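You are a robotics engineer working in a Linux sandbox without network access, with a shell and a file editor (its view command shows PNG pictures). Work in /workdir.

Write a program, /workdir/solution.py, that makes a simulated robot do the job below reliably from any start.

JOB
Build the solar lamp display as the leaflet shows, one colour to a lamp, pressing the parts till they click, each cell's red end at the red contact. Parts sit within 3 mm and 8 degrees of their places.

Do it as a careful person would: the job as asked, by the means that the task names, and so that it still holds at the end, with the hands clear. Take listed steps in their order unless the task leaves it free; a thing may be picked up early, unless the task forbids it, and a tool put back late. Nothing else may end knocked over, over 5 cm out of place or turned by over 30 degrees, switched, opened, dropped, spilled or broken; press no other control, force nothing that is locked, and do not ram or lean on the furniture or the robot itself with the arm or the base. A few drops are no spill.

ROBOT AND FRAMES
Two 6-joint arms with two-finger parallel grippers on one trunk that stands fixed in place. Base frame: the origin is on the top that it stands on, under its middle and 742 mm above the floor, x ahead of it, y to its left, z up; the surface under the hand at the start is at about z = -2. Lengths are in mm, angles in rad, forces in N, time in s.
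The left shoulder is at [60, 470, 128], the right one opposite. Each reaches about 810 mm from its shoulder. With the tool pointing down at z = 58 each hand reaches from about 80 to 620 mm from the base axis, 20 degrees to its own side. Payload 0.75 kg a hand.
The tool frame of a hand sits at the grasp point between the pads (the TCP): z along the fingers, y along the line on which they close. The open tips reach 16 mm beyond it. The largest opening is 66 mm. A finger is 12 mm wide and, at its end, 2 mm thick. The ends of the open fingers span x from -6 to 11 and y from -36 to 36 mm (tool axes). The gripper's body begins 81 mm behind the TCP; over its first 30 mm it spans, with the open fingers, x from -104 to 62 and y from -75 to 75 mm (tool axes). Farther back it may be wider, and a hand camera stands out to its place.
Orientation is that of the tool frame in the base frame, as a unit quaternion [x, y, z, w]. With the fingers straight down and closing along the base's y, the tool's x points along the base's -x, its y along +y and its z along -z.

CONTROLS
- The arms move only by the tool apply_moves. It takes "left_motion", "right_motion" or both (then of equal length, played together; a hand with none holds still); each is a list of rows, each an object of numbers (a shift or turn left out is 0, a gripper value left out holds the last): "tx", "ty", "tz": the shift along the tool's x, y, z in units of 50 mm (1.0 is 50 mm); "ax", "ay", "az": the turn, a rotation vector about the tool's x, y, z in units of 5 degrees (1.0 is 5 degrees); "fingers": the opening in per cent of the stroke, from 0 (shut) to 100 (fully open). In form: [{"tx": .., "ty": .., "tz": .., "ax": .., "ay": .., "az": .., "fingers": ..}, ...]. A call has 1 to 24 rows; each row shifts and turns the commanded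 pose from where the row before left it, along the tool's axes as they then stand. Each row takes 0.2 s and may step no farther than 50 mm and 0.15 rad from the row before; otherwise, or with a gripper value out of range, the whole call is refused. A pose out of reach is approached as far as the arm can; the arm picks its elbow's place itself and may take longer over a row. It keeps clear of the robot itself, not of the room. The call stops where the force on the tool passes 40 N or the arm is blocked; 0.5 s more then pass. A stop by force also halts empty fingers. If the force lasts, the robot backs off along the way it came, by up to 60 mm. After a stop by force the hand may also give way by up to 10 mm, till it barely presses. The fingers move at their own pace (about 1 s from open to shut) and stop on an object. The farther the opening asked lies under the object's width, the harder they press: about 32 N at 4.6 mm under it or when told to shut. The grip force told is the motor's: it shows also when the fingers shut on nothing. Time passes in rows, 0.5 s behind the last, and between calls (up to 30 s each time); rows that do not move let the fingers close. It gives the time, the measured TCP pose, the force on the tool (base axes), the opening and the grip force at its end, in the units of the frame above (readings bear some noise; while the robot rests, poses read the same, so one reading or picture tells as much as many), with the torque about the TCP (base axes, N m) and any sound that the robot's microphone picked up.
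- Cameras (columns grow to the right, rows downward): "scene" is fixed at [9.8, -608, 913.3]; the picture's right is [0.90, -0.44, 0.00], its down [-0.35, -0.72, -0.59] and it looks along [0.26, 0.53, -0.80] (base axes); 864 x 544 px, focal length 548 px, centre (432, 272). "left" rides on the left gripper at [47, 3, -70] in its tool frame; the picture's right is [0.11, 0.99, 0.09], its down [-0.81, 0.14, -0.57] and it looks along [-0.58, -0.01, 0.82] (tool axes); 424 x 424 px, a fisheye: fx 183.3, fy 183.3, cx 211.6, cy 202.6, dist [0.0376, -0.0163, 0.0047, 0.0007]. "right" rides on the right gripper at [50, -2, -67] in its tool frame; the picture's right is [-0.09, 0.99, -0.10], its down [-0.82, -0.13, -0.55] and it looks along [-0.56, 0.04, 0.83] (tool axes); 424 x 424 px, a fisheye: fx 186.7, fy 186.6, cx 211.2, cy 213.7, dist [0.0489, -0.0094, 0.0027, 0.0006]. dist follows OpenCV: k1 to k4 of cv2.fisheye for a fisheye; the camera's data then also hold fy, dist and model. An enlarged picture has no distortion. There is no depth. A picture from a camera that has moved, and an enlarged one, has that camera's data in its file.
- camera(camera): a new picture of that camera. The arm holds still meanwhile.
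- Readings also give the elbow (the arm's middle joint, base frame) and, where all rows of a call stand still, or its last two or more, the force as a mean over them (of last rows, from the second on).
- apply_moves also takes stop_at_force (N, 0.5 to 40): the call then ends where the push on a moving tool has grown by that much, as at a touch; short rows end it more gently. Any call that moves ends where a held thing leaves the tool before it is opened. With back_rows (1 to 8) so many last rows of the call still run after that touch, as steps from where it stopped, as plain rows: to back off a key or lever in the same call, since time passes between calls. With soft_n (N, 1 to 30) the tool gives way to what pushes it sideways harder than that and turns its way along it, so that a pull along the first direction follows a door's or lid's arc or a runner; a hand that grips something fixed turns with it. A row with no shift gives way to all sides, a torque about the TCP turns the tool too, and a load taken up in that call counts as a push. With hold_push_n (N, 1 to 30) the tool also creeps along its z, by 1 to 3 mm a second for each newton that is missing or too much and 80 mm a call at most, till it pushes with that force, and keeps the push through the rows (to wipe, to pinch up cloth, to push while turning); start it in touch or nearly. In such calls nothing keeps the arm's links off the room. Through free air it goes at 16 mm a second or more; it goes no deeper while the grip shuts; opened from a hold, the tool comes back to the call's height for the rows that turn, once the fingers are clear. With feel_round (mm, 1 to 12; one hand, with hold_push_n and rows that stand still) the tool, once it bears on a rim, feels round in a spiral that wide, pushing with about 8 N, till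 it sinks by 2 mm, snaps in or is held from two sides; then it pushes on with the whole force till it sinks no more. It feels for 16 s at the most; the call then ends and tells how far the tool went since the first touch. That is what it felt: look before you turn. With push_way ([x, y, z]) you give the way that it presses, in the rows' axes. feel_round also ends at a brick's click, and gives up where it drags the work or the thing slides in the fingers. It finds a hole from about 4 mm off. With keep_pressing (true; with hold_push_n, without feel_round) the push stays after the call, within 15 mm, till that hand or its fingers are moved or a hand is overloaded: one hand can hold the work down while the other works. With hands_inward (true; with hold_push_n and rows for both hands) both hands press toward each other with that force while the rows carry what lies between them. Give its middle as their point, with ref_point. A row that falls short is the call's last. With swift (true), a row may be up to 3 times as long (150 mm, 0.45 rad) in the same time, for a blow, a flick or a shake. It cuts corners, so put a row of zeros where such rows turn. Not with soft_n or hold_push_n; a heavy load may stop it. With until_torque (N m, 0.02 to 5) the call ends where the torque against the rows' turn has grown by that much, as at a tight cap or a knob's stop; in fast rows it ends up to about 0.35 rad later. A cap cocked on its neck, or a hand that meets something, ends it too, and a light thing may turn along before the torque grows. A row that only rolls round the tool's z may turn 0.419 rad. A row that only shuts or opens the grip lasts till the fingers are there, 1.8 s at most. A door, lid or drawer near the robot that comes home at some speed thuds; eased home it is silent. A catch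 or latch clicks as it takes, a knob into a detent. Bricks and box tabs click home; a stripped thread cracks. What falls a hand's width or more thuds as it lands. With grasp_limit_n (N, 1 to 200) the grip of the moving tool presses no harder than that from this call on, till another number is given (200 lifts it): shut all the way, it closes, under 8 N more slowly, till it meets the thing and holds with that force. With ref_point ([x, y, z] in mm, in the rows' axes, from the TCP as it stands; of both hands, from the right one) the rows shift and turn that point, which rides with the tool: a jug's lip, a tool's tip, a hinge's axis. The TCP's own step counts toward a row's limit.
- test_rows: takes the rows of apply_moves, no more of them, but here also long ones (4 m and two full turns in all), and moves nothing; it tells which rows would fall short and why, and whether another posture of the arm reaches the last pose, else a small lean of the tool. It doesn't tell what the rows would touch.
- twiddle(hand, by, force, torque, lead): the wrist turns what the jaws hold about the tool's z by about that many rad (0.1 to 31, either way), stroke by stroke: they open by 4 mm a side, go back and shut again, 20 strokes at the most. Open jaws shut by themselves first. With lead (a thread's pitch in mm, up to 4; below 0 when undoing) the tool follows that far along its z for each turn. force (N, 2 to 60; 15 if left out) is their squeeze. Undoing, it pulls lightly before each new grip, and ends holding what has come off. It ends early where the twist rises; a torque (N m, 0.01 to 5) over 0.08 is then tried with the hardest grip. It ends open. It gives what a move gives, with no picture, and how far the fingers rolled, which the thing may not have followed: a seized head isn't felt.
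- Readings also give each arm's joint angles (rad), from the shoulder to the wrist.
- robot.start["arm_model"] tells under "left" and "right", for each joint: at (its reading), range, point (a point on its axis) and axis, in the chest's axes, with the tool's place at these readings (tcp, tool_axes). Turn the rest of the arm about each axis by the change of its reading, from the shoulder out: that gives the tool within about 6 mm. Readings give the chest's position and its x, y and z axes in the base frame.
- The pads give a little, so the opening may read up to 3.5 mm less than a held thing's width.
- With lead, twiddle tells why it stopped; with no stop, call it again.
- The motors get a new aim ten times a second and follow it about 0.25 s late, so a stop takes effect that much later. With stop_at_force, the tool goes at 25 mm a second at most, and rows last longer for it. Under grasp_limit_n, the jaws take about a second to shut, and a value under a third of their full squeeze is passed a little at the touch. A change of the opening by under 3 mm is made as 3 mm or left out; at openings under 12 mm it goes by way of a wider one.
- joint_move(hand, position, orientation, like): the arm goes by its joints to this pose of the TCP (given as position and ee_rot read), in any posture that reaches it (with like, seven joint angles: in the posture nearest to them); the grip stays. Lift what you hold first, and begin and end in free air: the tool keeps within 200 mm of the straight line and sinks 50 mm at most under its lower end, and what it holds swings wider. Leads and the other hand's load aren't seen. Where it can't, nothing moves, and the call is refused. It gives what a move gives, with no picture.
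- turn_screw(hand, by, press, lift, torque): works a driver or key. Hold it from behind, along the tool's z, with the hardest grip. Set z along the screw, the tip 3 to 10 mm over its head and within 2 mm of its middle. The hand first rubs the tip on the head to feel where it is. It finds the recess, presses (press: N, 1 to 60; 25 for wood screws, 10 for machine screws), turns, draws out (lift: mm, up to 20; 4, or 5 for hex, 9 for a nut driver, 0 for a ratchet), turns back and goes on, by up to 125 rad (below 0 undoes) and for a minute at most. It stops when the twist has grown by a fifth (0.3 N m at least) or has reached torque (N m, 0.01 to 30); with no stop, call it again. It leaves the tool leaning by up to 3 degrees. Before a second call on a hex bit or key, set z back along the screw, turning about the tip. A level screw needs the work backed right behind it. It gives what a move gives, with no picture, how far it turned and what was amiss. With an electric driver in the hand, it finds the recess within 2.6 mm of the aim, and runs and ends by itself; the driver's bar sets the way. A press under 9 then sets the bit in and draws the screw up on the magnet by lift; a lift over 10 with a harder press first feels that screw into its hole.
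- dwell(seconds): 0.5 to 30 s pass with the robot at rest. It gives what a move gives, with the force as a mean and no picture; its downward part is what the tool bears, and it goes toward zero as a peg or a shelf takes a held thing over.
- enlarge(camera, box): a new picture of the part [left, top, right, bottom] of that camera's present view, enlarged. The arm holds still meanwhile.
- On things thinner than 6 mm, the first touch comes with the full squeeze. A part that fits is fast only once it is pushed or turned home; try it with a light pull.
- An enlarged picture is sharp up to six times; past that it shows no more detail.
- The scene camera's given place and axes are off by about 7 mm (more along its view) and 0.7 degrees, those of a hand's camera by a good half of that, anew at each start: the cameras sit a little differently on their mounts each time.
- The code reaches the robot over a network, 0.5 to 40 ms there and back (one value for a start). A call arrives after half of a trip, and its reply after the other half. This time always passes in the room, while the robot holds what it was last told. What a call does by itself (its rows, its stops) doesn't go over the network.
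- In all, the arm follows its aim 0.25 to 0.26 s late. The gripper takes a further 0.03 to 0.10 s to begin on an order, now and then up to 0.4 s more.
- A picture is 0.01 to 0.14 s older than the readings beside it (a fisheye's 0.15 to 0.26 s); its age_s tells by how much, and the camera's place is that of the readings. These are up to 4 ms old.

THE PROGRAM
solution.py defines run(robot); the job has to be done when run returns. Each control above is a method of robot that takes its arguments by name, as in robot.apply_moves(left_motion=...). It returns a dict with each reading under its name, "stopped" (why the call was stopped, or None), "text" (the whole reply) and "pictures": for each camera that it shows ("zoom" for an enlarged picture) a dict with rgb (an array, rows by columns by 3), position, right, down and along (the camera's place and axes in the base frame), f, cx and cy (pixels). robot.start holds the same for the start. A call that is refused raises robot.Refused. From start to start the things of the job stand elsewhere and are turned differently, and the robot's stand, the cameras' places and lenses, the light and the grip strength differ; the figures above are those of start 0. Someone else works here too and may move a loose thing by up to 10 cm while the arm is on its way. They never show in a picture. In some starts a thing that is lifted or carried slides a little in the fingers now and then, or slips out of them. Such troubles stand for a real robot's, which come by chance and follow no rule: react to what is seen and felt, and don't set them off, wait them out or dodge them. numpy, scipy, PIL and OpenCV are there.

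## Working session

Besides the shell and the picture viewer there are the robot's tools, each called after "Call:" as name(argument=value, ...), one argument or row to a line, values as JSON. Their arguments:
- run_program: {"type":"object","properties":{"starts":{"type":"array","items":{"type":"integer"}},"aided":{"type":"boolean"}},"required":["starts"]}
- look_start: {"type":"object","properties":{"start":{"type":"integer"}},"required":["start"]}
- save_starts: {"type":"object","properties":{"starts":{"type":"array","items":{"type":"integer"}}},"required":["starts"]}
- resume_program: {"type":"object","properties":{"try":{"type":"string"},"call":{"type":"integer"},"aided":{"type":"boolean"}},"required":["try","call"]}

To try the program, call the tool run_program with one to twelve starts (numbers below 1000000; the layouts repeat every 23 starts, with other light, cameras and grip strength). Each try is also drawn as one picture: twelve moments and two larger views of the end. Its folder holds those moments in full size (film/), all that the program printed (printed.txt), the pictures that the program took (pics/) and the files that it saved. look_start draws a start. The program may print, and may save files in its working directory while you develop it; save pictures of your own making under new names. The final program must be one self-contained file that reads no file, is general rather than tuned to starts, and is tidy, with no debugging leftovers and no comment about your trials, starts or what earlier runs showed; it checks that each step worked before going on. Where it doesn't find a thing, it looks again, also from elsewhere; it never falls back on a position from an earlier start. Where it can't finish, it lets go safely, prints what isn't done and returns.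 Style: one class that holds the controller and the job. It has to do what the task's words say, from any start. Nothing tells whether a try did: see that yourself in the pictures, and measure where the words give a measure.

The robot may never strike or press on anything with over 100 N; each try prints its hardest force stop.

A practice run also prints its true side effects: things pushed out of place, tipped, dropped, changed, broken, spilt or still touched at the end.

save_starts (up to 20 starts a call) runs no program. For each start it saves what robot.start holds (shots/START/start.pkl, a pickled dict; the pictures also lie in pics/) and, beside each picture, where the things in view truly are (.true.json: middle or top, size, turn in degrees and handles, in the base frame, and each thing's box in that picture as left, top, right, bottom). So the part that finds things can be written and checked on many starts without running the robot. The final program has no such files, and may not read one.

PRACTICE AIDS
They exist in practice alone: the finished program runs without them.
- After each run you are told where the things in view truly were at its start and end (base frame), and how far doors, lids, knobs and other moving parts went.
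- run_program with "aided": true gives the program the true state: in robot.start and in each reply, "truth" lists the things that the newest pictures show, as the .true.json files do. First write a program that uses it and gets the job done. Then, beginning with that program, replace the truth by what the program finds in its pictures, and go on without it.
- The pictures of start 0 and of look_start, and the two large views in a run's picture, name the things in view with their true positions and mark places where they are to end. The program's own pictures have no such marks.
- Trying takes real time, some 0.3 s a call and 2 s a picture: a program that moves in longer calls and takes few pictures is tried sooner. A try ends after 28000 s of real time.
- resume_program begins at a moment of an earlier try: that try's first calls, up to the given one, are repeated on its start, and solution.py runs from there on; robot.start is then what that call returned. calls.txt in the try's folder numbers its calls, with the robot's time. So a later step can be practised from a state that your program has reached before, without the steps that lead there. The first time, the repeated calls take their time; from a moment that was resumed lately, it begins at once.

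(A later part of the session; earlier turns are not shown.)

```bash
cd /workdir && cat src/60_motion.py src/62_looking.py src/64_survey.py
```

```text
# ---------------------------------------------------------------- the controller and the job

class LampBuilder:
    def __init__(self, robot):
        self.robot = robot
        self.reading = robot.start
        self.arms = [self.new_arm('left', 1), self.new_arm('right', -1)]
        self.scale = 1.0
        self.table = -5.0
        self.stand = self.rack = self.leaflet = None
        self.parts = []
        self.order = None
        self.surveyed = self.still = self.snap = False

    def new_arm(self, name, side):
        arm = Record(name=name, side=side, shoulder=SHOULDER * (1, side, 1), offsets=np.zeros(6),
                     greys=[3.9, 3.9], load=None, grip=None, plan=None, station=None, parked=False, failures=[])
        arm.aim = self.posture(arm) + lead(self.posture(arm), 0)
        arm.camera = view_of(self.reading['pictures'][name])
        arm.mount = inverse(self.tool(arm)) @ arm.camera.pose
        return arm

    # ------------------------------------------------------------ readings

    def ask(self, control, **arguments):
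        reply = getattr(self.robot, control)(**arguments)
        self.still = control != 'apply_moves'
        self.snap |= any(sound in str(reply.get('heard')) for sound in ('snap', 'click'))
        self.reading = {**self.reading, **reply}
        return reply

    def read_posture(self, arm):
        pose = shift(self.reading[arm.name + '_position'])
        pose[:3, :3] = Rotation.from_quat(self.reading[arm.name + '_ee_rot']).as_matrix()
        return postures_for(arm.shoulder, pose)

    def posture(self, arm):
        return self.read_posture(arm) + arm.offsets

    def tool(self, arm):
        return link_frames(arm.shoulder, self.posture(arm))[5]

    def gap(self, arm):
        return self.reading[arm.name + '_finger_gap']

    # ------------------------------------------------------------ obstacles

    def obstacles(self, arm, ignored=()):
        hulls = [hull_of([(-900, -1500, -100), (1500, 1500, self.table)]),
                 hull_of([(740, -1500, 0), (1500, 1500, 1500)]),
                 hull_of([(-60, -60, 0), (60, 60, 110)], rounded=True),
                 hull_of([(-35, -35, 0), (35, 35, 900)], turn(-16 * DEG * Y), True)]
        for each in self.arms:
            foot = shift(each.shoulder * (1, 1, 0))
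            hulls += [hull_of([(-210, -110, -20), (105, 110, 2)], foot), hull_of([(-200, -70, 0), (0, 70, 80)], foot),
                      hull_of([(-72, -72, 0), (72, 72, 85)], foot, True),
                      hull_of([(-55, -55, 0), (55, 55, 160 if each is arm else 500)], foot, True)]
            if each is not arm and each.station is not None:
                hulls += arm_hulls(each.shoulder, each.station, self.gap(each))
        if not self.surveyed:
            hulls.append(hull_of([(-100, -800, 0), (900, 800, 125)]))
        if self.leaflet is None:
            hulls.append(hull_of([(540, -330, 0), (900, 330, 270)]))
        else:
            hulls.append(hull_of(self.leaflet.size * np.array([(-219, 0, -200), (219, 312, 3)]),
                                 self.leaflet.pose @ SHEET))
        for thing in filter(None, (self.stand, self.rack)):
            hulls += [hull_of(solid.corners, thing.pose) for solid in thing.shape.solids]
        for part in self.parts:
            if part.pose is not None and not any(part is other for other in ignored):
                hulls.append(hull_of(corners_of(part.shape), part.pose, part.kind != 'sign'))
        return hulls

    def scenery(self, ignored=()):
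        """The solids of all things whose place is known."""
        things = [thing for thing in (self.stand, self.rack, self.leaflet, *self.parts)
                  if thing and thing.pose is not None and not any(thing is other for other in ignored)]
        return [solid for thing in things for solid in moved_solids(thing.shape, thing.pose)]

    def room(self, arm, postures, balls, hulls):
        """The arm's clearance of these obstacles, or its command's clearance of the robot, whichever is less."""
        commands = postures - arm.offsets + lead(postures, 0)
        return np.minimum(room_for(arm.shoulder, postures, balls, hulls),
                          2 * room_for(arm.shoulder, commands, balls[:len(hand_balls(0))], barred_hulls()))

    def rate(self, arm, poses, balls, ignored=()):
        """The postures for these tool poses, and a cost that is infinite where the arm can't go."""
        postures = postures_for(arm.shoulder, poses)
        costs = strain(postures)
        possible = np.isfinite(costs)
        if possible.any():
            room = self.room(arm, postures[possible], balls, self.obstacles(arm, ignored))
            costs[possible] += np.where(room > 0.2, 6 * np.maximum(1 - room, 0) ** 2, np.inf)
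        for failure in arm.failures:
            costs += np.exp(-6 * length(postures - failure) ** 2)
        return postures, costs

    # ------------------------------------------------------------ moving

    def drive(self, arm, aims, **options):
        """Takes the command through these joint angles. Tells whether it got to the end."""
        aims = paced(arm.shoulder, np.vstack([arm.aim, aims]), 45, keep=True)
        for first in range(0, len(aims), 24):
            batch = aims[first:first + 24]
            poses = link_frames(arm.shoulder, np.vstack([arm.aim, batch]))[5]
            steps = [inverse(before) @ after for before, after in zip(poses, poses[1:])]
            rows = [dict(zip(('tx', 'ty', 'tz', 'ax', 'ay', 'az'),
                             np.r_[step[:3, 3] / 50, turn_of(step) / (5 * DEG)].tolist())) for step in steps]
            reply = self.ask('apply_moves', **{arm.name + '_motion': rows}, **options)
            if reply['stopped'] or 'out of reach' in reply['text']:
                LOG('STOPPED', arm.name, reply['stopped'])  #D
                arm.aim = self.read_posture(arm) + lead(self.posture(arm), 0) * (not reply['stopped'])
                return False
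            arm.aim = batch[-1]
        KEEP('drive', name=arm.name, aim=arm.aim, q=self.read_posture(arm), n=len(aims), r={k: v for k, v in reply.items() if k.startswith(arm.name)})  #D
        return True

    def glide(self, arm, postures, bend=0, **options):
        """Takes the arm on from the first posture, with the lead that its soft joints need."""
        ways = np.clip((postures - postures[np.maximum(np.arange(len(postures)) - 4, 0)]) / 0.003, -1, 1)
        return self.drive(arm, (postures - arm.offsets + lead(postures, ways))[1:] + bend, **options)

    def slide(self, arm, pose, stride=12, **options):
        """Takes the tool straight to the pose. Tells whether it got there."""
        start = self.tool(arm)
        way, twist = pose[:3, 3] - start[:3, 3], turn_of(inverse(start) @ pose)
        shares = np.linspace(0, 1, int(max(length(way), 200 * length(twist)) / stride) + 3)
        poses = np.array([shift(share * way) @ start @ turn(share * twist) for share in shares])
        return self.glide(arm, postures_for(arm.shoulder, poses), **options)

    def rebase(self, arm, goal, share):
        """At rest in free air, puts a share of what the arm misses of its goal down to the command."""
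        arm.aim = arm.aim + share * (self.posture(arm) - goal)

    def settle(self, arm, pose, point, tolerance):
        """Brings the tool down to the pose, always by the same short way, till this point of it is true."""
        if length(carry(self.tool(arm), point) - carry(pose, point)) > 10:
            self.slide(arm, shift(4 * Z) @ pose)
        goal, above = postures_for(arm.shoulder, np.array([pose, shift(4 * Z) @ pose]))
        back = np.copysign(np.maximum(np.abs(above - goal), 0.006), above - goal)
        for share in (1, 0.8) + 6 * (0.6,):
            if not self.glide(arm, np.array([self.posture(arm)] + [goal + back * k for k in (1, 1, 0.6, 0.2, 0)])):
                raise RuntimeError('the %s hand met something' % arm.name)
            self.rebase(arm, goal, share)
            KEEP('settle', k=share, miss=carry(self.tool(arm), point) - carry(pose, point))  #D
            if length((carry(self.tool(arm), point) - carry(pose, point)) * (1, 1, 0.5)) < tolerance:
                break

    def route(self, arm, goal):
        """The postures of a short way to the goal with ample room, lifting the hand where needed."""
        start, hulls, balls = self.posture(arm), self.obstacles(arm), self.balls(arm)
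        best, least = None, np.inf
        rises = sorted(itertools.product((0, 60, 150, 280, 450), repeat=2), key=sum)
        for (first, last), span in itertools.product(rises, (555, 450)):
            corners = [start, raised(start, first, span), raised(goal, last, span), goal]
            path = paced(arm.shoulder, np.array(corners), 14)
            room = self.room(arm, path, balls, hulls)
            ramp = 0.3 * np.arange(len(path))
            wanted = np.minimum(2.5, np.minimum(room[0] + ramp, room[-1] + ramp[::-1]))
            cost = len(path) + 100 * np.max(wanted - room) + 1000 * (room.min() < min(0.2, room[0] - 0.1))
            if cost < least:
                best, least = corners, cost
            if cost < len(path) + 2:
                break
        if least > 1000:
            raise RuntimeError('no free way for the %s arm' % arm.name)
        path = paced(arm.shoulder, np.array(best), 38)
        padded = np.vstack([start, start, start, path, goal, goal])
        return (padded[:-2] + padded[1:-1] + padded[2:]) / 3

    def balls(self, arm, wish=15):
        """The hand and its load as they travel, when all of it needs the same room."""
        balls = hand_balls(self.gap(arm))
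        if arm.load:
            points = carry(inverse(arm.grip), corners_of(arm.load.shape))
            points = points[::1 if len(points) < 20 else 3]
            balls = np.vstack([balls, np.c_[points, np.zeros((len(points), 2))]])
        balls[:, 4] = wish
        return balls

    def travel(self, arm, goal):
        for other in self.arms:
            if other is not arm and not other.load:
                self.park(other)
        arm.parked = False
        if not self.glide(arm, self.route(arm, goal)):
            raise RuntimeError('the %s arm was stopped on its way' % arm.name)
        self.rebase(arm, goal, 0.5)

    def park(self, arm):
        if not arm.parked:
            arm.parked = self.glide(arm, self.route(arm, np.array([arm.side * 0.75, -0.3, 1.65, 0, 1.75, 0])))

    def grip(self, arm, gap):
        self.ask('apply_moves', **{arm.name + '_motion': [{'fingers': float(min(100 * gap / WIDEST, 100))}]})

    # ------------------------------------------------------------ looking

    def rest(self):
        """Pictures are a little older than the readings, so the arm has to stand still for a moment."""
        if not self.still:
            self.ask('dwell', seconds=0.5)

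    def picture(self, arm, points=None):
        """A view from the hand's camera, enlarged to show these points if there are any."""
        self.rest()
        tool = self.tool(arm)
        arm.camera.pose = tool @ arm.mount
        if points is None:
            view = view_of(self.ask('camera', camera=arm.name)['pictures'][arm.name])
            view.usable &= length(np.indices(view.usable.shape).T - view.centre) < 1.1 * view.focal[0]
        else:
            view = view_of(self.ask('enlarge', camera=arm.name, box=box_for(arm.camera, points))['pictures']['zoom'])
        view.pose = arm.camera.pose
        fingers = np.zeros(view.usable.shape, np.uint8)
        for sections in carry(tool, finger_sections(self.gap(arm), np.linspace(16.2, -60, 14))):
            for pair in zip(sections, sections[1:]):
                paint(fingers, project(view, np.vstack(pair)), 1)
        view.grey, view.fingers = arm.greys[points is None], view.usable & ~grown(fingers == 0, 6)
        view.usable &= ~grown(fingers, 3 + view.focal[0] / 150)
        return view

    def face(self, point, distance, lean, arms, earlier, towards=0 * X):
        """Brings a camera to this distance from the point, by about that lean from straight above.

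        It prefers to look towards the given side, and a posture unlike the earlier ones, to which it is added.
        Gives the arm.
        """
        gaze = inverse(shift([50, 0, -68]) @ turn(-12 * DEG * Y))
        grid = np.array(list(itertools.product(np.arange(12) * 30 * DEG, lean + np.array([-15, 0, 15, 30]) * DEG,
                                               (0.85, 1, 1.3), np.arange(12) * 30 * DEG)))
        poses = np.tile(np.eye(4), (len(grid), 1, 1))
        poses[:, :3, :3] = Rotation.from_euler('ZYZ', grid[:, [0, 1, 3]] + (0, np.pi, 0)).as_matrix()
        poses[:, :3, 3] = point - poses[:, :3, 2] * distance * grid[:, [2]]
        choices = []
        for arm in arms:
            postures, costs = self.rate(arm, poses @ gaze, self.balls(arm, 45))
            costs += (3 * (grid[:, 1] - lean)) ** 2 + (3 * (grid[:, 2] - 1)) ** 2 + 0.3 * arm.parked
            costs += 0.08 * length(postures - self.posture(arm)) - 3 * poses[:, :3, 2] @ towards
            for posture in earlier:
                costs += 1.5 * np.exp(-length((postures - posture) * (2, 2, 1, 1, 1, 0.5)) ** 2)
            choices.append((costs.min(), arm, postures[costs.argmin()]))
        cost, arm, posture = min(choices, key=lambda choice: choice[0])
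        if not np.isfinite(cost):
            raise RuntimeError('no camera gets there')
        earlier.append(posture)
        self.travel(arm, posture)
        return arm

    def mount_camera(self, arm):
        """Corrects the camera's place on the hand, and its colour cast, by the fingers in its pictures."""
        self.rest()
        tool, outline = self.tool(arm), finger_outline(self.gap(arm))
        tips = carry(tool, outline.points[outline.points[:, 2] > -15])
        view = self.picture(arm, tips)
        view.usable[:] = True
        found = fit(outline, [view], tool, leeway(0.4 * DEG, 5), guesses=4000)
        LOG('mount', arm.name, round(found.score, 2), (inverse(found.pose) @ tool)[:3, 3], turn_of(inverse(found.pose) @ tool) / DEG)  #D
        if found.score < 0.6:
            return False
        arm.mount = inverse(found.pose) @ view.pose
        views = [self.picture(arm, tips), self.picture(arm)]
        arm.greys = [np.log(np.median(view.rgb[view.fingers], 0) + 6) for view in views]
        return True

    # ------------------------------------------------------------ getting to know the table

    def spot_stand(self, arm):
        """Looks for the stand's green top; its dark holes tell which way round it is. Gives a view and the fit."""
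        point, earlier = np.array([320.0, 0, STAND_TOP]), []
        shape = moved(stand_shape(), np.eye(4), self.scale)
        holes = self.scale * (np.outer(HOLES, X) + STAND_TOP * Z)
        for _ in range(5):
            self.face(point, 400, 10 * DEG, [arm], earlier)
            view = self.picture(arm)
            for pixels in patches(colours_of(view)['green'] & view.usable, 500)[:1]:
                point, angle, _ = lie_of(on_level(view, pixels, self.table + holes[0, 2]))
                fits = [fit(shape, [view], level(shift(point), self.table) @ turn(way * Z),
                            leeway(2 * DEG, (12, 12, 25)), guesses=4000) for way in (angle, angle + np.pi)]
                light = [np.median(lookup(shades_of(view)[2], project(view, carry(f.pose, holes)))) for f in fits]
                found = fits[np.argmin(light)]
                LOG('stand', round(found.score, 2), found.pose[:3, 3], round(heading(found.pose[:, 0]) / DEG, 1), np.array(light))  #D
                if found.score > 0.5 and np.ptp(light) > 0.25:
                    return view, found
        raise RuntimeError('the stand was not found')

    def calibrate(self):
        """Each hand looks at the stand from many sides. That tells the arms' errors and the sizes."""
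        sightings = []
        for arm in self.arms[::-1]:
            earlier = []
            while len(earlier) < 4:
                self.face(np.array([320.0, 0, STAND_TOP]), 400, 10 * DEG, [arm], earlier)
                if self.mount_camera(arm):
                    break
            view, found = self.spot_stand(arm)
            for along, distance, lean in ((0, 0, 0), (0, 280, 35), (-70, 200, 10), (60, 220, 40), (-40, 220, 40),
                                          (70, 200, 15), (0, 300, 25), (0, 200, 45)):
                if distance:
                    self.face(carry(self.stand.pose, (along, 0, STAND_TOP)), distance, lean * DEG, [arm], earlier)
                    view = self.picture(arm)
                    found = fit(self.stand.shape, [view], self.stand.pose, leeway(1.5 * DEG, 8), guesses=3000)
                KEEP('cal', name=arm.name, view=view, q=self.read_posture(arm), mount=arm.mount, f=found, s=self.scale, lag=arm.aim - self.read_posture(arm))  #D
                if found.score > 0.5:
                    sightings.append(Record(arm=arm, posture=self.read_posture(arm), camera=view.pose,
                                            found=found, scale=self.scale))
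                    self.adjust(sightings)

    def adjust(self, sightings):
        """Finds the joint offsets, the scale and the stand's pose that explain the sightings best."""
        owners = [int(sighting.arm is self.arms[1]) for sighting in sightings]
        postures = np.array([sighting.posture for sighting in sightings])
        guess = level(sightings[-1].found.pose, self.table)
        weights = []
        for sighting, wrist in zip(sightings, link_frames(0 * Z, postures)[4][:, :3, 3]):
            shake = leeway(0.15 * DEG, 0.4)
            shake[3:, :3] = np.cross(shake[:3, :3], sighting.found.pivot - sighting.arm.shoulder - wrist).T
            doubt = np.linalg.inv(sighting.found.information) + shake @ shake.T
            weights.append(np.linalg.inv(np.linalg.cholesky(doubt)))

        def decoded(values):
            stand = guess @ shift(values[12:15] * (50, 50, 10)) @ turn(0.1 * values[15] * Z)
            return values[:12].reshape(2, 6) * (1.5, 1.5, 1.5, 2, 2, 3) * DEG, stand, 1 + 0.06 * values[16]

        def misses(values):
            offsets, stand, scale = decoded(values)
            result = [values]
            for sighting, weight, tool in zip(sightings, weights, link_frames(0 * Z, postures + offsets[owners])[5]):
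                expected = inverse(shift(sighting.arm.shoulder) @ tool @ sighting.arm.mount) @ stand
                expected[:3, 3] *= sighting.scale / scale
                error, pivot = sighting.camera @ expected @ inverse(sighting.found.pose), sighting.found.pivot
                result.append(weight @ np.r_[turn_of(error), carry(error, pivot) - pivot])
            return np.concatenate(result)

        result = least_squares(misses, np.zeros(17), method='lm')
        (self.arms[0].offsets, self.arms[1].offsets), pose, self.scale = decoded(result.x)
        self.stand = Record(shape=moved(stand_shape(), np.eye(4), self.scale), pose=pose)
        self.table = pose[2, 3]
        if len(sightings) % 8 == 0: LOG('adjust', len(sightings), pose[:3, 3], round(heading(pose[:, 0]) / DEG, 1), round(360 * self.scale, 1), round(result.cost), self.arms[0].offsets / DEG, self.arms[1].offsets / DEG)  #D

    def read_leaflet(self):
        """Finds the leaflet and reads from its plan which colour goes into which hole."""
        shape, pose, earlier = leaflet_shape(), shift([570, 0, self.table]), []
        spread = leeway(np.array([0.3, 1, 4]) * DEG, (45, 45, 10))
        for _ in range(5):
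            arm = self.face(carry(pose @ SHEET, (0, 90, 0)), 470, 30 * DEG, self.arms, earlier, towards=X)
            view = self.picture(arm, carry(pose @ SHEET, 140 * Y + spokes(12) * (300, 220, 0)))
            found = fit(shape, [view], pose, spread, guesses=12000)
            found = fit(shape, [view], found.pose, leeway(1 * DEG, 12), guesses=6000)
            LOG('leaflet', round(found.score, 2), found.pose[:3, 3], turn_of(found.pose) / DEG)  #D
            KEEP('leaf', view=view, pose=found.pose)  #D
            if found.score < 0.45:
                continue
            pose = found.pose
            eye = view.pose[:3, 3]
            size = (eye[2] - self.table) / (eye[2] - pose[2, 3])
            self.leaflet = Record(shape=moved(shape, np.eye(4), size),
                                  pose=shift((size - 1) * (pose[:3, 3] - eye)) @ pose, size=size)
            lids = carry(pose @ SHEET, PLAN_MIDDLE + PLAN_SCALE * (np.outer(HOLES, X)[:, None] + 22.5 * spokes(4)))
            view = self.picture(arm, carry(pose @ SHEET, PLAN_MIDDLE + 100 * spokes(8)))
            red, green, blue = (np.median(lookup(channel, project(view, lids)), 1) + 1 for channel in cv2.split(view.rgb))
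            KEEP('plan', view=view, pose=found.pose)  #D
            LOG('plan', red, green, blue)  #D
            order = np.where(red > 1.8 * blue, 'orange', np.where(green > 0.6 * green.max(), 'white', 'black'))
            if sorted(order) == sorted(COLOURS):
                self.order = list(order)
                return
        raise RuntimeError('the leaflet could not be read')

    def find_rack(self):
        """Finds the wooden rack that some of the parts lie on."""
        shape, earlier = moved(rack_shape(), np.eye(4), self.scale), []
        for y in (330, 330, 330, -330):
            arm = self.face(np.array([340.0, y, 0]), 440, 10 * DEG, self.arms, earlier)
            view = self.picture(arm)
            for pixels in patches(grown(self.unexplained(view, ('wood',)) & table_top(view), 2), 1000)[:1]:
                middle = np.percentile(on_level(view, pixels, self.table + 15), (3, 97), axis=0).mean(0)
                view = self.picture(arm, middle + 180 * spokes(12))
                fits = [fit(shape, [view], level(shift(middle), self.table) @ turn(angle * DEG * Z),
                            leeway(np.array([0.3, 0.3, 8]) * DEG, (14, 14, 1.5)), self.scenery(), 1500)
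                        for angle in range(0, 360, 30)]
                found = max(fits, key=lambda each: each.score)
                LOG('rack', np.array([f.score for f in fits]), middle, found.pose[:3, 3], turn_of(found.pose) / DEG)  #D
                KEEP('rack', view=view, pose=found.pose)  #D
                if found.score > 0.45:
                    self.rack = Record(shape=shape, pose=level(found.pose, self.table))
                    return
```

```bash
cd /workdir && cat src/66_search.py; sed -n 1,235p src/70_handling.py
```

```text
    # ------------------------------------------------------------ finding the parts

    def list_parts(self):
        """The parts in the leaflet's order, each with its seat on the stand."""
        for kind, colour in [*itertools.product(STEPS, COLOURS), ('sign', None)]:
            part = Record(kind=kind, colour=colour, name=('%s %s' % (colour, kind)) if colour else 'price sign',
                          shape=moved(part_shape(kind, colour), np.eye(4), self.scale),
                          pose=None, last=None, snapped=False, built=False, **fitting_of(kind, colour))
            along = HOLES[self.order.index(colour)] if colour else SLOT
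            part.seat = shift(self.scale * (along * X + part.level * Z))
            if kind == 'cell':
                part.seat = part.seat @ turn(90 * DEG * Y) @ shift(-14 * self.scale * Z)
            part.depth *= self.scale
            self.parts.append(part)

    def support(self, point):
        """The height of what a thing at this place lies on."""
        heights = [self.table]
        for thing in filter(None, (self.stand, self.rack)):
            corners = thing.shape.solids[thing is self.stand].corners
            if (np.abs(carry(inverse(thing.pose), point)) < corners.max(0))[:2].all():
                heights.append(self.table + corners[:, 2].max())
        return max(heights)

    def unexplained(self, view, hues):
        """The pixels of these hues that no known thing accounts for."""
        solids = self.scenery([self.rack]) + (robot_solids() if hues[0] in ('black', 'white') else [])
        return np.any([colours_of(view)[hue] for hue in hues], 0) & view.usable & ~grown(covered(view, solids), 5)

    def match(self, part, views, pose, spread, guesses=600):
        """Fits the part near the pose. The fit's merit tells how well both edges and colours agree."""
        screens = self.scenery([part])
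        found = fit(part.shape, views, pose, spread, screens, guesses)
        found.part, found.pose = part, right_way_round(part.kind, views[0], found.pose, self.scale)
        found.merit = found.score * likeness(views[0], part.shape, found.pose, screens) * min(found.count / 60, 1)
        return found

    def recognise(self, part, view, pixels, hues):
        """Tries the part, in each attitude that it may have, on a patch of these hues. Gives the best fit."""
        coloured = np.vstack([solid.corners for solid in part.shape.solids if solid.colour in hues])
        anchor, fits = (coloured.min(0) + coloured.max(0)) / 2, []
        for tilt, odds in part.tilts.items():
            rise = carry(resting(part, tilt, 0, 0 * Z), anchor)[2]
            floor = self.support(on_level(view, pixels.mean(0), self.table + rise))
            middle, angle, extent = lie_of(on_level(view, pixels, floor + rise))
            ways, spread = SPINS.get(part.kind, (0,)), leeway(np.array([1, 1, 7]) * DEG, (4, 4, 2.5))
            if tilt % 180:
                unseen = max((np.ptp(coloured[:, 2]) - extent) / 2.5, 4)
                ways, spread = (0, 180), leeway(np.array([1, 4, 8]) * DEG, (unseen, 4, 2.5), turn(angle * Z))
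            for way in ways:
                pose = resting(part, tilt, angle + way * DEG, 0 * Z)
                found = self.match(part, [view], shift(middle - carry(pose, anchor)) @ pose, spread, 200)
                outline = grown(covered(view, moved_solids(part.shape, found.pose)), 3)
                found.merit *= odds * np.sqrt(lookup(outline, pixels).mean())
                fits.append(found)
                if found.score < 0.15 and not tilt % 180 and part.kind != 'sign':
                    break
        return max(fits, key=lambda each: each.merit)

    def decide(self, rivals):
        """Takes note of the best of the rival fits. While in doubt, it looks again from other sides."""
        earlier = []
        for looks in (1, 2, 3):
            rivals = sorted(rivals, key=lambda each: -each.merit)[:4]
            best, second = rivals[0], sum(each.merit for each in rivals[1:2])
            LOG('  rivals', [(r.part.name, round(r.merit, 2)) for r in rivals[:3]], best.pivot)  #D
            if best.merit < 0.25 * looks:
                return
            if best.merit > 0.3 * looks + 0.15 and (best.merit > second + 0.2 or looks == 3):
                best.part.pose = best.pose
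                return
            if looks < 3:
                arm = self.face(best.pivot, 270, 50 * DEG, self.arms, earlier)
                view = self.picture(arm, best.pivot + 70 * spokes(8))
                for each in rivals:
                    again = self.match(each.part, [view], each.pose, leeway(2 * DEG, 3.5))
                    each.merit += again.merit
                    each.pose = again.pose if again.merit > 0.4 else each.pose
                KEEP('second', view=view, part=best.part.name, pose=best.pose)  #D

    def search(self, point, distance, lean, earlier):
        """Looks over the table round the point, and closely at each patch that may be a part."""
        arm = self.face(point, distance, lean, self.arms, earlier)
        wide, leads = self.picture(arm, point + 0.5 * distance * spokes(12)), []
        KEEP('tile', view=wide)  #D
        for hues in HUES:
            for pixels in patches(self.unexplained(wide, hues) & table_top(wide), 70)[:6]:
                place = on_level(wide, pixels.mean(0), self.table + 18)
                if length(place - point) < 280:
                    leads.append((len(pixels), hues, place, self.picture(arm, place + 75 * spokes(8))))
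        for _, hues, place, view in sorted(leads, key=lambda each: -each[0]):
            centre, loose = project(view, place), [part for part in self.parts if not part.built]
            near = [pixels for pixels in patches(self.unexplained(view, hues), 300) if length(pixels - centre).min() < 50]
            cells = [part for part in loose if part.kind == 'cell' and part.pose is None]
            rivals = [part for part in [part for part in loose if part.kind != 'cell'] + cells[:1]
                      if any(solid.colour in hues and solid.colour != 'red' for solid in part.shape.solids)]
            KEEP('seed', view=view, hues=hues, place=place)  #D
            if near and any(part.pose is None for part in rivals):
                pixels = min(near, key=lambda each: length(each.mean(0) - centre))
                self.decide([self.recognise(part, view, pixels, hues) for part in rivals])

    def find(self, parts, near=None):
        """Searches for the parts whose place isn't known, first near the given point, then all over."""
        tiles = [np.array([x, y, 0.0]) for row, y in enumerate(range(520, -521, -260))
                 for x in (190, 500)[::(-1) ** row]]
        looks = [(tile, *how) for way, *how in ((1, 450, 10), (-1, 400, 35), (1, 350, 25)) for tile in tiles[::way]]
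        if near is not None:
            looks = [(near * (1, 1, 0), 340, lean) for lean in (10, 35)] + looks
        earlier = []
        for point, distance, lean in looks:
            if all(part.pose is not None for part in parts):
                break
            try:
                self.search(point, distance, lean * DEG, earlier)
            except RuntimeError as trouble:
                print('While searching: %s.' % trouble)

    # ------------------------------------------------------------ choosing a grip

    def grips(self, part, hold):
        """The tool's poses in the part's frame for a hold, a row of 24 spins for each lean, and their costs."""
        poses = np.array([shift(hold.point * self.scale) @ hold.across @ turn((180 + lean) * DEG * Y)
                          @ shift(hold.reach * Z - TIP) for lean in hold.leans])
        odd = (np.abs(hold.leans) if part.kind == 'cell' else np.array(hold.leans)) - hold.lean
        costs = np.minimum((odd / 25) ** 2, 4 + np.abs(odd) / 25)[:, None] + np.zeros(24)
        if part.kind == 'sign':
            costs[:, np.arange(24) % 12 > 0] = np.inf
        return SPIN_STEPS @ poses[:, None], costs

    def rate_grips(self, arm, part, pose, grips, opening, rise):
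        """What it costs to come down from this height to each grip, with the part at the pose."""
        sunk = max(self.table - carry(pose, corners_of(part.shape))[:, 2].min(), 0)
        tools = (shift(sunk * Z) @ pose @ grips).reshape(-1, 4, 4)
        roll = np.abs(tools[:, 2, 1])
        mates = [other for other in self.parts if other.built and length((other.pose - pose)[:2, 3]) < 25]
        costs = np.where((roll < (0.3 if mates else 0.6)) & (tools[:, 2, 2] < 0.6), (4 * roll) ** 2, np.inf)
        for height in (1, rise):
            left = np.isfinite(costs)
            if left.any():
                costs[left] += self.rate(arm, shift(height * Z) @ tools[left], hand_balls(opening), [part] + mates)[1]
        return costs.reshape(grips.shape[:-2])

    def plan(self, part, start, spot, known, arms=None, holds=None):
        """The best arm and grip to take the part from a pose to a spot on the table or, with none, to its seat."""
        goal, rise = (self.stand.pose @ part.seat, part.depth + 25) if spot is None else (spot, LIFT)
        holds = [hold for hold in holds or part.holds if hold.final or spot is not None]
        best = Record(cost=np.inf)
        for hold, margin, arm in itertools.product(holds, (16, 8), arms or self.arms):
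            width = hold.width * self.scale
            extra = hold.cost + 1.5 * (margin < 16) + 3 * max(width + 5 - WIDEST, 0)
            if extra >= best.cost or margin < 16 and width > 40:
                continue
            (grips, costs), opening = self.grips(part, hold), min(width + margin, WIDEST)
            hover = max(LIFT, top_of(part.shape, start) - carry(start, hold.point * self.scale)[2] + 20)

            def rated(pose, height):
                key = (id(hold), margin, arm.name, pose.tobytes())
                if key not in known:
                    known[key] = self.rate_grips(arm, part, pose, grips, opening, height)
                return known[key]

            costs = extra + costs + rated(start, hover)
            if costs.min() < best.cost:
                costs += np.min([np.roll(rated(goal, rise), spin, 1) for spin in range(0, 24, 24 // part.folds)], 0)
            if costs.min() < best.cost:
                best = Record(cost=costs.min(), arm=arm, grip=grips.reshape(-1, 4, 4)[costs.argmin()],
                              width=width, opening=opening, hover=hover, run_up=hold.run_up, spot=spot, taker=None)
        return best

    def free_spots(self, part, tilts):
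        """Poses in which the part could be put down at these tilts, on the clearest patches of the table."""
        places = np.array(list(itertools.product(range(120, 561, 20), range(-440, 441, 20), [self.table])))
        room = np.min([distance_to(hull, places + 10 * Z) for hull in self.obstacles(None, [part])[1:]], 0)
        room -= length(corners_of(part.shape) - middle_of(part.shape)).max()
        worth = np.where(room >= min(15, room.max()), np.minimum(room, 70) - 0.15 * length(places - (250, 0, 0)), -np.inf)
        spots = []
        for _ in range(5):
            if np.isfinite(worth.max()):
                place = places[worth.argmax()]
                worth[length(places - place) < 150] = -np.inf
                spots += [resting(part, tilt, angle * DEG, place) for tilt in tilts
                          for angle in range(0, 360, 30 if tilt % 180 or part.folds < 24 else 360)]
        return spots

    def choose(self, part, pose):
        """The plan for a part at this pose: straight to its seat, or first to the other hand or to a better spot."""
        known = {}
        best = self.plan(part, pose, None, known)
        for giver, taker in (self.arms, self.arms[::-1]) if part.kind == 'sign' else ():
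            first = self.plan(part, pose, pose, known, [giver], OFFERS)
            second = self.plan(part, self.stand.pose @ part.seat, None, known, [taker])
            first.cost, first.taker = DETOUR + first.cost / 4 + second.cost, taker
            best = min(best, first, key=lambda each: each.cost)
        for spot in self.free_spots(part, part.rests) if best.cost > DETOUR else ():
            first = self.plan(part, pose, spot, known)
            first.cost += DETOUR
            if first.cost < best.cost:
                first.cost += min(self.plan(part, spot, None, known).cost, 50)
                best = min(best, first, key=lambda each: each.cost)
        return best

    # ------------------------------------------------------------ taking and carrying a part

    def close_up(self, arm, part, pose, margin):
        points = carry(pose, corners_of(part.shape))
        return self.picture(arm, points + margin * unit(points - points.mean(0)))

    def lose(self, part, pose, trouble):
        part.pose, part.last = None, carry(pose, middle_of(part.shape))
        raise RuntimeError('the %s %s' % (part.name, trouble))

    def lift(self, arm, height):
        """Raises the hand straight up, as far towards this height as the arm reaches."""
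        poses = np.array([shift(share * height * Z) @ self.tool(arm) for share in (1, 0.8, 0.6, 0.4)])
        return self.slide(arm, poses[np.argmax(np.isfinite(strain(postures_for(arm.shoulder, poses))))], 8)

    def leave(self, arm):
        """Draws the open fingers back and raises them."""
        self.slide(arm, self.tool(arm) @ shift(-12 * Z), 6)
        self.lift(arm, LIFT - 10)

    def check_hold(self, arm):
        """Makes sure that the fingers still have their load between them."""
        part, width = arm.load, arm.plan.width
        if not max(width - 5, 1) < self.gap(arm) < width + 3:
            pose, arm.load = self.tool(arm) @ inverse(arm.grip), None
            self.grip(arm, arm.plan.opening)
            self.leave(arm)
            self.lose(part, pose, 'is not in the fingers')

    def pick(self, part, plan):
        """Looks at the part twice on the way down to it, takes it and lifts it."""
        arm, views, expected, back = plan.arm, [], part.pose, shift(-plan.run_up * Z)
        self.grip(arm, plan.opening)
        self.travel(arm, postures_for(arm.shoulder, shift(plan.hover * Z) @ part.pose @ plan.grip @ back))
        for spread in (leeway(2 * DEG, 3), leeway(1 * DEG, 1.5)):
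            views.insert(0, self.close_up(arm, part, part.pose, 15))
            found = self.match(part, views[:1], part.pose, spread)
            KEEP('pick', view=views[0], part=part.name, pose=found.pose)  #D
            LOG('  see', round(found.score, 2), round(found.merit, 2), found.pivot, (found.pose - part.pose)[:3, 3], turn_of(found.pose @ inverse(part.pose)) / DEG)  #D
            if found.score < 0.4 or found.merit < 0.25:
                self.lift(arm, LIFT * (len(views) - 1))
                self.lose(part, part.pose, 'is not where it was')
            part.pose = self.match(part, views, found.pose, leeway(1 * DEG, 1.5), 50).pose
            goal = part.pose @ plan.grip
            if length((goal - expected @ plan.grip) @ (0, 0, -50, 1)) > 14:
                self.lift(arm, LIFT * (len(views) - 1))
                raise RuntimeError('the %s lies a little differently' % part.name)
            if len(views) == 1:
                clear = 0 if plan.run_up else min(top_of(part.shape, part.pose) - carry(goal, TIP)[2] + 6, LIFT)
                self.settle(arm, shift(clear * Z) @ goal @ back, TIP, 0.5 + (plan.opening - plan.width) / 20)
        self.slide(arm, goal, 6)
        LOG('  down', carry(self.tool(arm), TIP) - carry(goal, TIP))  #D
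        if 1.8 < length(carry(self.tool(arm), TIP) - carry(goal, TIP)) < 5:
            self.rebase(arm, postures_for(arm.shoulder, goal), 0.7)
            self.slide(arm, shift(3 * Z) @ goal)
            self.slide(arm, goal)
        if length(carry(self.tool(arm), TIP) - carry(goal, TIP)) > 4:
            self.leave(arm)
            raise RuntimeError('the fingers did not get round the %s' % part.name)
        self.grip(arm, 0)
        grip = inverse(part.pose) @ self.tool(arm)
        arm.grip = grip @ shift((inverse(grip) @ plan.grip)[1, 3] * Y)
        arm.load, arm.plan, part.pose, part.snapped = part, plan, None, False
        LOG('  gap', self.gap(arm), round(plan.width, 1), self.reading[arm.name + '_grasp_force'], carry(self.tool(arm), TIP) - carry(goal, TIP))  #D
        self.check_hold(arm)
        for giver in self.arms:
            if giver is not arm and giver.load:
                self.grip(giver, giver.plan.opening)
                giver.load = None
                self.slide(giver, self.tool(giver) @ shift(-50 * Z))
        if not self.lift(arm, max(LIFT, part.depth + 15)):
            raise RuntimeError('the %s did not come up' % part.name)
        self.check_hold(arm)

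    def bring(self, arm, goal, rise, aside=False):
        """Carries the load to this height over the goal. Gives the spin with which it is to arrive.

        With aside, a load that would hide the goal from the camera stops short of it.
        """
        part = arm.load
        spins = SPIN_STEPS[::24 // part.folds]
        costs = self.rate_grips(arm, part, goal, spins @ arm.grip, arm.plan.opening, rise)
        costs += 0.1 * length(postures_for(arm.shoulder, goal @ spins @ arm.grip) - self.posture(arm))
        if not np.isfinite(costs.min()):
            raise RuntimeError('the %s cannot get there in this grip' % part.name)
        tool = shift(rise * Z) @ goal @ spins[costs.argmin()] @ arm.grip
        steep = unit((tool @ arm.mount)[:3, 3] - carry(tool, TIP))[2]
        step = aside * np.clip(110 * (steep - 0.62), 0, 45) * unit(-tool[:3, 0] * (1, 1, 0))
        postures, rates = self.rate(arm, np.array([shift(share * step) @ tool for share in (1, 0.5, 0)]),
                                    self.balls(arm, 10))
        self.travel(arm, postures[np.argmin(np.minimum(rates, (9, 9, 3)) + (0, 1, 2))])
        return spins[costs.argmin()]

    def view_load(self, arm):
        """Measures how the part lies in the hand."""
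        self.rest()
        self.check_hold(arm)
        part, tool = arm.load, self.tool(arm)
        held = tool @ inverse(arm.grip)
        view = self.close_up(arm, part, held, 10)
        fits = [fit(part.shape, [view], held, leeway(np.array([1.5, 3 * wide, 1.5]) * DEG,
                                                     (2 * wide, 0.6, 2 * wide), tool), (), 600 * wide)
                for wide in (1, 3)]
        found = fits[int(fits[1].score > fits[0].score + 0.06)]
        KEEP('held', view=view, part=part.name, pose=found.pose)  #D
        LOG('  held', round(found.score, 2), (found.pivot - carry(held, middle_of(part.shape))) @ tool[:3, :3], turn_of(found.pose @ inverse(held)) @ tool[:3, :3] / DEG)  #D
        if found.score < 0.3:
            raise RuntimeError('the %s is not seen well in the hand' % part.name)
        arm.grip = inverse(found.pose) @ tool
        if length(turn_of(found.pose @ inverse(held))) > 6 * DEG:
            raise RuntimeError('the %s has slid in the fingers' % part.name)

    def release(self, arm):
        """Takes the push off the arm and opens the fingers."""
        posture = self.posture(arm)
        self.drive(arm, [posture - arm.offsets + lead(posture, 0)])
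        self.grip(arm, arm.plan.opening)
        arm.load.pose, arm.load = self.tool(arm) @ inverse(arm.grip), None

    def put_down(self, arm, spot=None):
        """Sets the load on the table, at the given spot or at the one that suits its grip best."""
        if spot is None:
            spins = SPIN_STEPS[::24 // arm.load.folds] @ arm.grip
            options = [(extra + self.rate_grips(arm, arm.load, each, spins, arm.plan.opening, 30).min(), each)
                       for extra, tilts in ((0, arm.load.rests), (20, arm.load.tilts))
                       for each in self.free_spots(arm.load, tilts)]
            spot = min(options, key=lambda each: each[0])[1]
        spot = spot @ self.bring(arm, spot, 30)
        with contextlib.suppress(RuntimeError):
            self.view_load(arm)
        if arm.load:
            self.settle(arm, shift(10 * Z) @ spot @ arm.grip, TIP, 3)
            self.slide(arm, shift(-3 * Z) @ spot @ arm.grip, 3)
            self.release(arm)
            self.leave(arm)

    def pass_on(self, giver):
        """Holds the load out, low over the table if there is room, and lets the other hand take it."""
        part, taker, best = giver.load, giver.plan.taker, (np.inf, None)
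        try:
            for height, spot in itertools.product((15, 140, 290), self.free_spots(part, (0,))):
                pose = shift(height * Z) @ spot
                (giver.station,), (cost,) = self.rate(giver, (pose @ giver.grip)[None], self.balls(giver, 14), [part])
                cost += height / 100 + self.rate(giver, (pose @ giver.grip @ shift(-50 * Z))[None], hand_balls(40))[1][0]
                if cost < best[0]:
                    cost += self.plan(part, pose, None, {}, [taker]).cost
                    best = min(best, (cost, giver.station), key=lambda each: each[0])
            if best[1] is None:
                raise RuntimeError('there is no room to hand the %s over' % part.name)
            self.travel(giver, best[1])
```

```bash
cd /workdir && sed -n 236,470p src/70_handling.py; cat tail.py
```

```text
            self.view_load(giver)
            giver.station, part.pose = self.posture(giver), self.tool(giver) @ inverse(giver.grip)
            plan = self.plan(part, part.pose, None, {}, [taker])
            LOG('  pass', round(best[0], 1), round(plan.cost, 1), part.pose[:3, 3], round(heading(part.pose[:, 0]) / DEG), plan.cost < np.inf and round(np.arctan2(plan.grip[2, 0], -plan.grip[2, 2]) / DEG))  #D
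            if not np.isfinite(plan.cost):
                raise RuntimeError('the %s hand cannot take the %s over' % (taker.name, part.name))
            self.pick(part, plan)
            taker.station = self.posture(taker)
            self.park(giver)
        finally:
            giver.station = taker.station = part.pose = None

    # ------------------------------------------------------------ seating a part

    def display(self, colours=COLOURS):
        """The shape of the stand with what is built of these lamps."""
        return union(self.stand.shape, *(moved(part.shape, part.seat) for part in self.parts
                                         if part.built and part.colour in colours))

    def follow_stand(self, arm):
        """Finds the stand again from high above, in case it has been moved."""
        earlier = []
        for _ in range(3):
            self.face(carry(self.stand.pose, STAND_TOP * Z), 430, 25 * DEG, [arm], earlier)
            view, pose = self.picture(arm), self.stand.pose
            for spread in (leeway(np.array([0.3, 0.3, 10]) * DEG, (45, 45, 2)), leeway(0.5 * DEG, 4)):
                found = fit(self.display(), [view], pose, spread, guesses=12000)
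                pose = found.pose
            LOG('  follow stand', round(found.score, 2), (pose - self.stand.pose)[:3, 3])  #D
            if found.score > 0.4:
                self.stand.pose = level(pose, self.table)
                for part in self.parts:
                    part.pose = self.stand.pose @ part.seat if part.built else part.pose
                return

    def view_seat(self, arm):
        """Gives the seat of the load as this hand sees it: first by the whole stand, then by the seat itself."""
        part = arm.load
        screens = moved_solids(part.shape, self.tool(arm) @ inverse(arm.grip))
        mouth = carry(part.seat, middle_of(part.shape)) * (1, 1, 0) + (part.seat[2, 3] + part.depth) * Z
        view = self.picture(arm)
        whole = fit(self.display(), [view], self.stand.pose, leeway(0.7 * DEG, 2.5), screens, 1500)
        KEEP('whole', view=view, part=part.name, pose=whole.pose)  #D
        view = self.picture(arm, carry(whole.pose, mouth + 38 * np.vstack([spokes(8), 0.3 * Z, -Z])))
        lamp = self.display([part.colour])
        near = length(lamp.points - mouth) < 50
        lamp.points, lamp.vectors, lamp.crease = lamp.points[near], lamp.vectors[near], lamp.crease[near]
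        close = fit(lamp, [view], whole.pose, leeway(0.2 * DEG, 1.2), screens)
        KEEP('local', view=view, part=part.name, pose=close.pose, shape=lamp, held=self.tool(arm) @ inverse(arm.grip))  #D
        LOG('  seat', round(whole.score, 2), round(close.score, 2), close.count, carry(whole.pose, mouth) - carry(self.stand.pose, mouth), turn_of(whole.pose @ inverse(self.stand.pose)) / DEG, carry(close.pose, mouth) - carry(whole.pose, mouth))  #D
        if whole.score < 0.35 or close.score < 0.25:
            self.follow_stand(arm)
            raise RuntimeError('the seat of the %s was not seen' % part.name)
        return close.pose @ part.seat

    def press(self, arm, goal, most, slack):
        """Takes the tool down to the goal, pressing harder and harder where it sticks, up to a force.

        It ends at a click, or with the tool no more than the slack above the goal. Tells whether it ended so.
        """
        for force in range(0, most + 1, 6):
            bend = bending(link_frames(arm.shoulder, self.posture(arm)), carry(self.tool(arm), TIP), -force * Z)
            free = self.slide(arm, goal, 4, bend=bend)
            height = (carry(self.tool(arm), TIP) - carry(goal, TIP))[2]
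            LOG('  press', force, self.snap, self.reading[arm.name + '_force'], carry(self.tool(arm), TIP) - carry(goal, TIP))  #D
            if self.snap or height < slack:
                return True
            if not free or self.reading[arm.name + '_force'][2] > 30:
                break
        return False

    def push_home(self, arm, part, seat):
        """Presses a part that sits loose in its seat with the fingertips: across a cell, inside the rim of a lens."""
        LOG('  push home')  #D
        crown = np.r_[carry(seat, middle_of(part.shape))[:2], seat[2, 3] + part.crown * self.scale]
        clear = top_of(part.shape, seat) + 8
        self.lift(arm, max(clear + 8 - carry(self.tool(arm), TIP)[2], 0))
        self.grip(arm, 32 * self.scale * (part.kind == 'lens'))
        tools = self.tool(arm) @ SPIN_STEPS[[0, 6, -6] if part.kind == 'cell' else [0]]
        corners = [TIP - 5 * np.clip(5 * tool[2, 0], -1, 1) * X for tool in tools]
        touches = np.array([shift(crown - carry(tool, corner)) @ tool for tool, corner in zip(tools, corners)])
        mates = [other for other in self.parts if other.colour == part.colour]
        costs = self.rate(arm, touches, hand_balls(self.gap(arm)), mates)[1]
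        best = np.argmin(costs + 4 * (np.arange(len(costs)) == 0))
        LOG('  push', costs)  #D
        self.settle(arm, shift((clear - crown[2]) * Z) @ touches[best], corners[best], 1.2)
        self.press(arm, touches[best], 36, -7)

    def insert(self, arm):
        """Lines the load up over its seat, lowers it, presses it till it clicks and lets go."""
        part = arm.load
        spin = self.bring(arm, self.stand.pose @ part.seat, part.depth + 22, True)
        tolerance = 0.6 if part.kind == 'sign' else 1.1
        nose = middle_of(part.shape) * (part.kind == 'cell')

        def tool_at(height):
            return shift(height * Z) @ seat @ spin @ arm.grip

        def offset():
            return carry(self.tool(arm) @ inverse(arm.grip), nose) - carry(seat, nose)

        for _ in range(2):
            self.view_load(arm)
            seat = self.view_seat(arm)
            aside = length(offset()[:2])
            if aside > tolerance or offset()[2] > part.depth + 12:
                self.settle(arm, tool_at(part.depth + 8), carry(inverse(arm.grip), nose), tolerance)
            if aside > 12 and part.kind != 'cell':
                break
        LOG('  hover', offset() - part.depth * Z)  #D
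        self.snap = False
        entered = part.kind == 'head' or self.press(arm, tool_at(part.depth - 7), 6, 3.5)
        if entered and not self.snap:
            self.press(arm, tool_at(0), 12 if part.kind in ('cell', 'sign') else 48, -2.5)
        if not self.snap and offset()[2] > (6 if part.kind == 'cell' else 3):
            self.lift(arm, part.depth + 15 - offset()[2])
            raise RuntimeError('the %s did not go into its seat' % part.name)
        if not self.snap and part.kind == 'cell':
            self.lift(arm, 1.5)
        self.release(arm)
        if not self.snap and part.kind != 'sign':
            self.push_home(arm, part, seat)
        part.snapped = self.snap or part.kind == 'sign'
        self.leave(arm)
        self.grip(arm, arm.plan.opening)
        self.inspect(arm, part, seat)

    def inspect(self, arm, part, seat):
        """Looks whether the part is at its seat. It is built if it has clicked and is seen to be home."""
        view = self.close_up(arm, part, seat, 15)
        fits = [self.match(part, [view], shift(rise * Z) @ seat, leeway(2 * DEG, (1.5, 1.5, 1.5 + rise)))
                for rise in (0, part.depth / 3)]
        found = fits[int(fits[1].score > fits[0].score + 0.1)]
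        miss = found.pivot - carry(seat, middle_of(part.shape))
        KEEP('after', view=view, part=part.name, pose=found.pose)  #D
        LOG('  after', round(found.score, 2), round(found.merit, 2), miss, turn_of(found.pose @ inverse(seat)) / DEG)  #D
        if found.score < 0.35:
            self.lose(part, seat, 'is not seen at its seat')
        part.built = (part.snapped and length(miss) < (3.5 if part.kind == 'sign' else 8)
                      and length(turn_of(found.pose @ inverse(seat))) < 8 * DEG)
        part.pose = self.stand.pose @ part.seat if part.built else found.pose

    # ------------------------------------------------------------ the job

    def relocate(self, part):
        """Looks for a part that is missing: at its seat if it was last there, near its last place, then all over."""
        seat, earlier = self.stand.pose @ part.seat, []
        middle = carry(seat, middle_of(part.shape))
        while part.pose is None and part.last is not None and length(part.last - middle) < 90 and len(earlier) < 2:
            arm = self.face(middle, 200, 45 * DEG, self.arms, earlier)
            with contextlib.suppress(RuntimeError):
                self.inspect(arm, part, seat)
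        if part.last is not None and self.rack and length(part.last - self.rack.pose[:3, 3]) < 150:
            self.find_rack()
        self.find([part], part.last)
        if part.pose is None:
            raise LookupError('the %s was not found' % part.name)

    def fetch(self, part):
        """Takes the part up; of the cells, the one that is easiest to take."""
        alike = [other for other in self.parts if other is part
                 or other.kind == part.kind == 'cell' and not other.built and other.pose is not None]
        plan, other = min(((self.choose(part, other.pose), other) for other in alike), key=lambda each: each[0].cost)
        part.pose, other.pose = other.pose, part.pose
        LOG(part.name, 'cost', round(plan.cost, 1), *((plan.arm.name, 'lean', round(np.arctan2(plan.grip[2, 0], -plan.grip[2, 2]) / DEG), 'open', round(plan.opening), 'RELAY %s' % plan.spot[:3, 3] if plan.spot is not None else '') if plan.cost < np.inf else ()))  #D
        if not np.isfinite(plan.cost):
            raise LookupError('no hand can take the %s' % part.name)
        self.pick(part, plan)

    def build(self, part):
        """Works on the part till it is home. After each mishap it goes on from what it then finds."""
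        mishaps = 0
        for arm in self.arms:
            arm.failures = []
        for _ in range(40):
            arm = next((arm for arm in self.arms if arm.load), None)
            try:
                if arm and mishaps:
                    self.ask('dwell', seconds=1.5)
                    self.check_hold(arm)
                if arm and arm.plan.taker and mishaps < 7:
                    self.pass_on(arm)
                elif arm and (arm.plan.spot is not None or mishaps >= 7):
                    self.put_down(arm, None if mishaps else arm.plan.spot)
                elif arm:
                    self.insert(arm)
                elif part.pose is None:
                    self.relocate(part)
                else:
                    mishaps = 0
                    self.fetch(part)
            except RuntimeError as trouble:
                print('Trying again: %s.' % trouble)
                LOG('TROUBLE', trouble)  #D
                mishaps += 1
                for each in self.arms:
                    each.failures += [] if each.parked else [self.posture(each)]
            if part.built:
                TRUE(self, part); STATE(self, part.name)  #D
                return
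        raise LookupError('the %s could not be seated' % part.name)

    def withdraw(self):
        """Puts down what the hands still hold and takes them clear of the display."""
        for arm in self.arms:
            for _ in range(3):
                with contextlib.suppress(RuntimeError, self.robot.Refused):
                    if arm.load:
                        self.put_down(arm)
                    self.park(arm)

    def work(self):
        try:
            if not self.surveyed:
                self.calibrate()
                self.read_leaflet()
                self.find_rack()
                self.list_parts()
                self.find(self.parts)
                self.surveyed = True
                STATE(self, 'surveyed')  #D
            for part in self.parts:
                if not part.built:
                    self.build(part)
        except (RuntimeError, LookupError, self.robot.Refused) as trouble:
            print('Stopping: %s.' % trouble)
            LOG('STOPPING', traceback.format_exc())  #D
        self.withdraw()
        missing = [part.name for part in self.parts if not part.built] if self.parts else ['the whole display']
        print('Not done: %s.' % ', '.join(missing) if missing else 'The display is built.')


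import pickle, time, traceback, os
np.set_printoptions(precision=1, suppress=True, linewidth=170, legacy='1.25')
_log = open('log.txt', 'w'); _keep = open('keep.pkl', 'wb'); _B = []
def LOG(*a):
    print('%6.1f #%d' % (_B[0].reading['t'], _B[0].calls) if _B else '', *a, file=_log, flush=True)
def _slim(v):
    if isinstance(v, Record) and hasattr(v, 'rgb'):
        return Record(**{**vars(v), 'edges': None, 'colours': None, 'fingers': None})
    if isinstance(v, list): return [_slim(x) for x in v]
    return v
def KEEP(tag, **k):
    pickle.dump((tag, _B[0].calls, {n: _slim(v) for n, v in k.items()}), _keep); _keep.flush()
def STATE(b, note):
    LOG('STATE', note); KEEP('state', note=note, state={k: v for k, v in vars(b).items() if k not in ('robot', 'reading')})
def TRUE(b, part):
    name = {'cell': 'rechargeable cell', 'sign': 'price sign'}.get(part.kind, '%s lamp %s' % (part.colour, part.kind))
    T = getattr(b, 'truth', []); S = [t for t in T if 'stand' in t['name']]
    if S: b.true_stand = S[0]
    if not hasattr(b, 'true_stand'): return
    S = b.true_stand; W = shift([*S['centre'][:2], S['foot_top_z'][0]]) @ turn(S['yaw'] * DEG * Z); k = S['size'][0] / 360 / b.scale
    R = [(carry(inverse(W), t['centre']) - k * carry(part.seat, middle_of(part.shape)), round(wrap(t['yaw'] - S['yaw'], 360)), t['tilt']) for t in T if t['name'] == name]
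    if R and (part.kind != 'cell' or min(length(r[0]) for r in R) < 60): LOG('  TRUE', part.name, *min(R, key=lambda r: length(r[0])))
_ask = LampBuilder.ask
def _counted(self, control, **k):
    self.calls += 1
    r = _ask(self, control, **k)
    extra = [l for l in r['text'].split('\n') if l.strip() and not l.startswith(('left_', 'right_', 'chest', 't:', 'truth', 'heard: snap', 'stops so far', 'left joints', 'right joints'))]
    if extra and control not in ('enlarge', 'camera'): LOG('   says:', ' | '.join(extra)[:300])
    if 'truth' in r and r['truth']:
        self.truth = r['truth']; seen = vars(self).setdefault('seen', {}); busy = [p for p in self.parts if not p.built][:1]
        for t in self.truth:
            if 'stand' in t['name']: self.true_stand = t
            n = t['name'].replace(' lamp ', ' ')
            if 'cell' in n: continue
            if n in seen and length(np.subtract(t['centre'], seen[n]['centre'])) > 1.9 and not (busy and busy[0].name == n and (busy[0].pose is None or busy[0].snapped)): LOG('   MOVED', n, seen[n]['centre'], t['centre'], t['tilt']); seen[n] = t
            if n not in seen or (busy and busy[0].name == n): seen[n] = t
    return r
LampBuilder.ask = _counted; LampBuilder.calls = 0
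def run(robot):
    if 'RESUME' in globals():
        import base64, zlib
        b = LampBuilder.__new__(LampBuilder); vars(b).update(pickle.loads(zlib.decompress(base64.b64decode(RESUME)))); b.robot = robot; b.reading = robot.start; b.resumed = True
        old = b.parts; b.parts = []; b.list_parts()
        for a in b.arms: a.station = None; a.failures = []
        for o, p in zip(old, b.parts):
            for key in ('pose', 'built'): setattr(p, key, getattr(o, key))
            for a in b.arms:
                if a.load is o: a.load = p
        b.stand.shape = moved(stand_shape(), np.eye(4), b.scale)
        if b.rack: b.rack.shape = moved(rack_shape(), np.eye(4), b.scale)
        b.leaflet.shape = moved(leaflet_shape(), np.eye(4), b.leaflet.size)
    else: b = LampBuilder(robot); b.resumed = False
    _B[:] = [b]; t0 = time.time(); c0 = time.process_time()
    try: exp(b) if 'exp' in globals() else b.work()
    except BaseException: LOG(traceback.format_exc()); raise
    finally: LOG('real', round(time.time() - t0), 'cpu', round(time.process_time() - c0))
```

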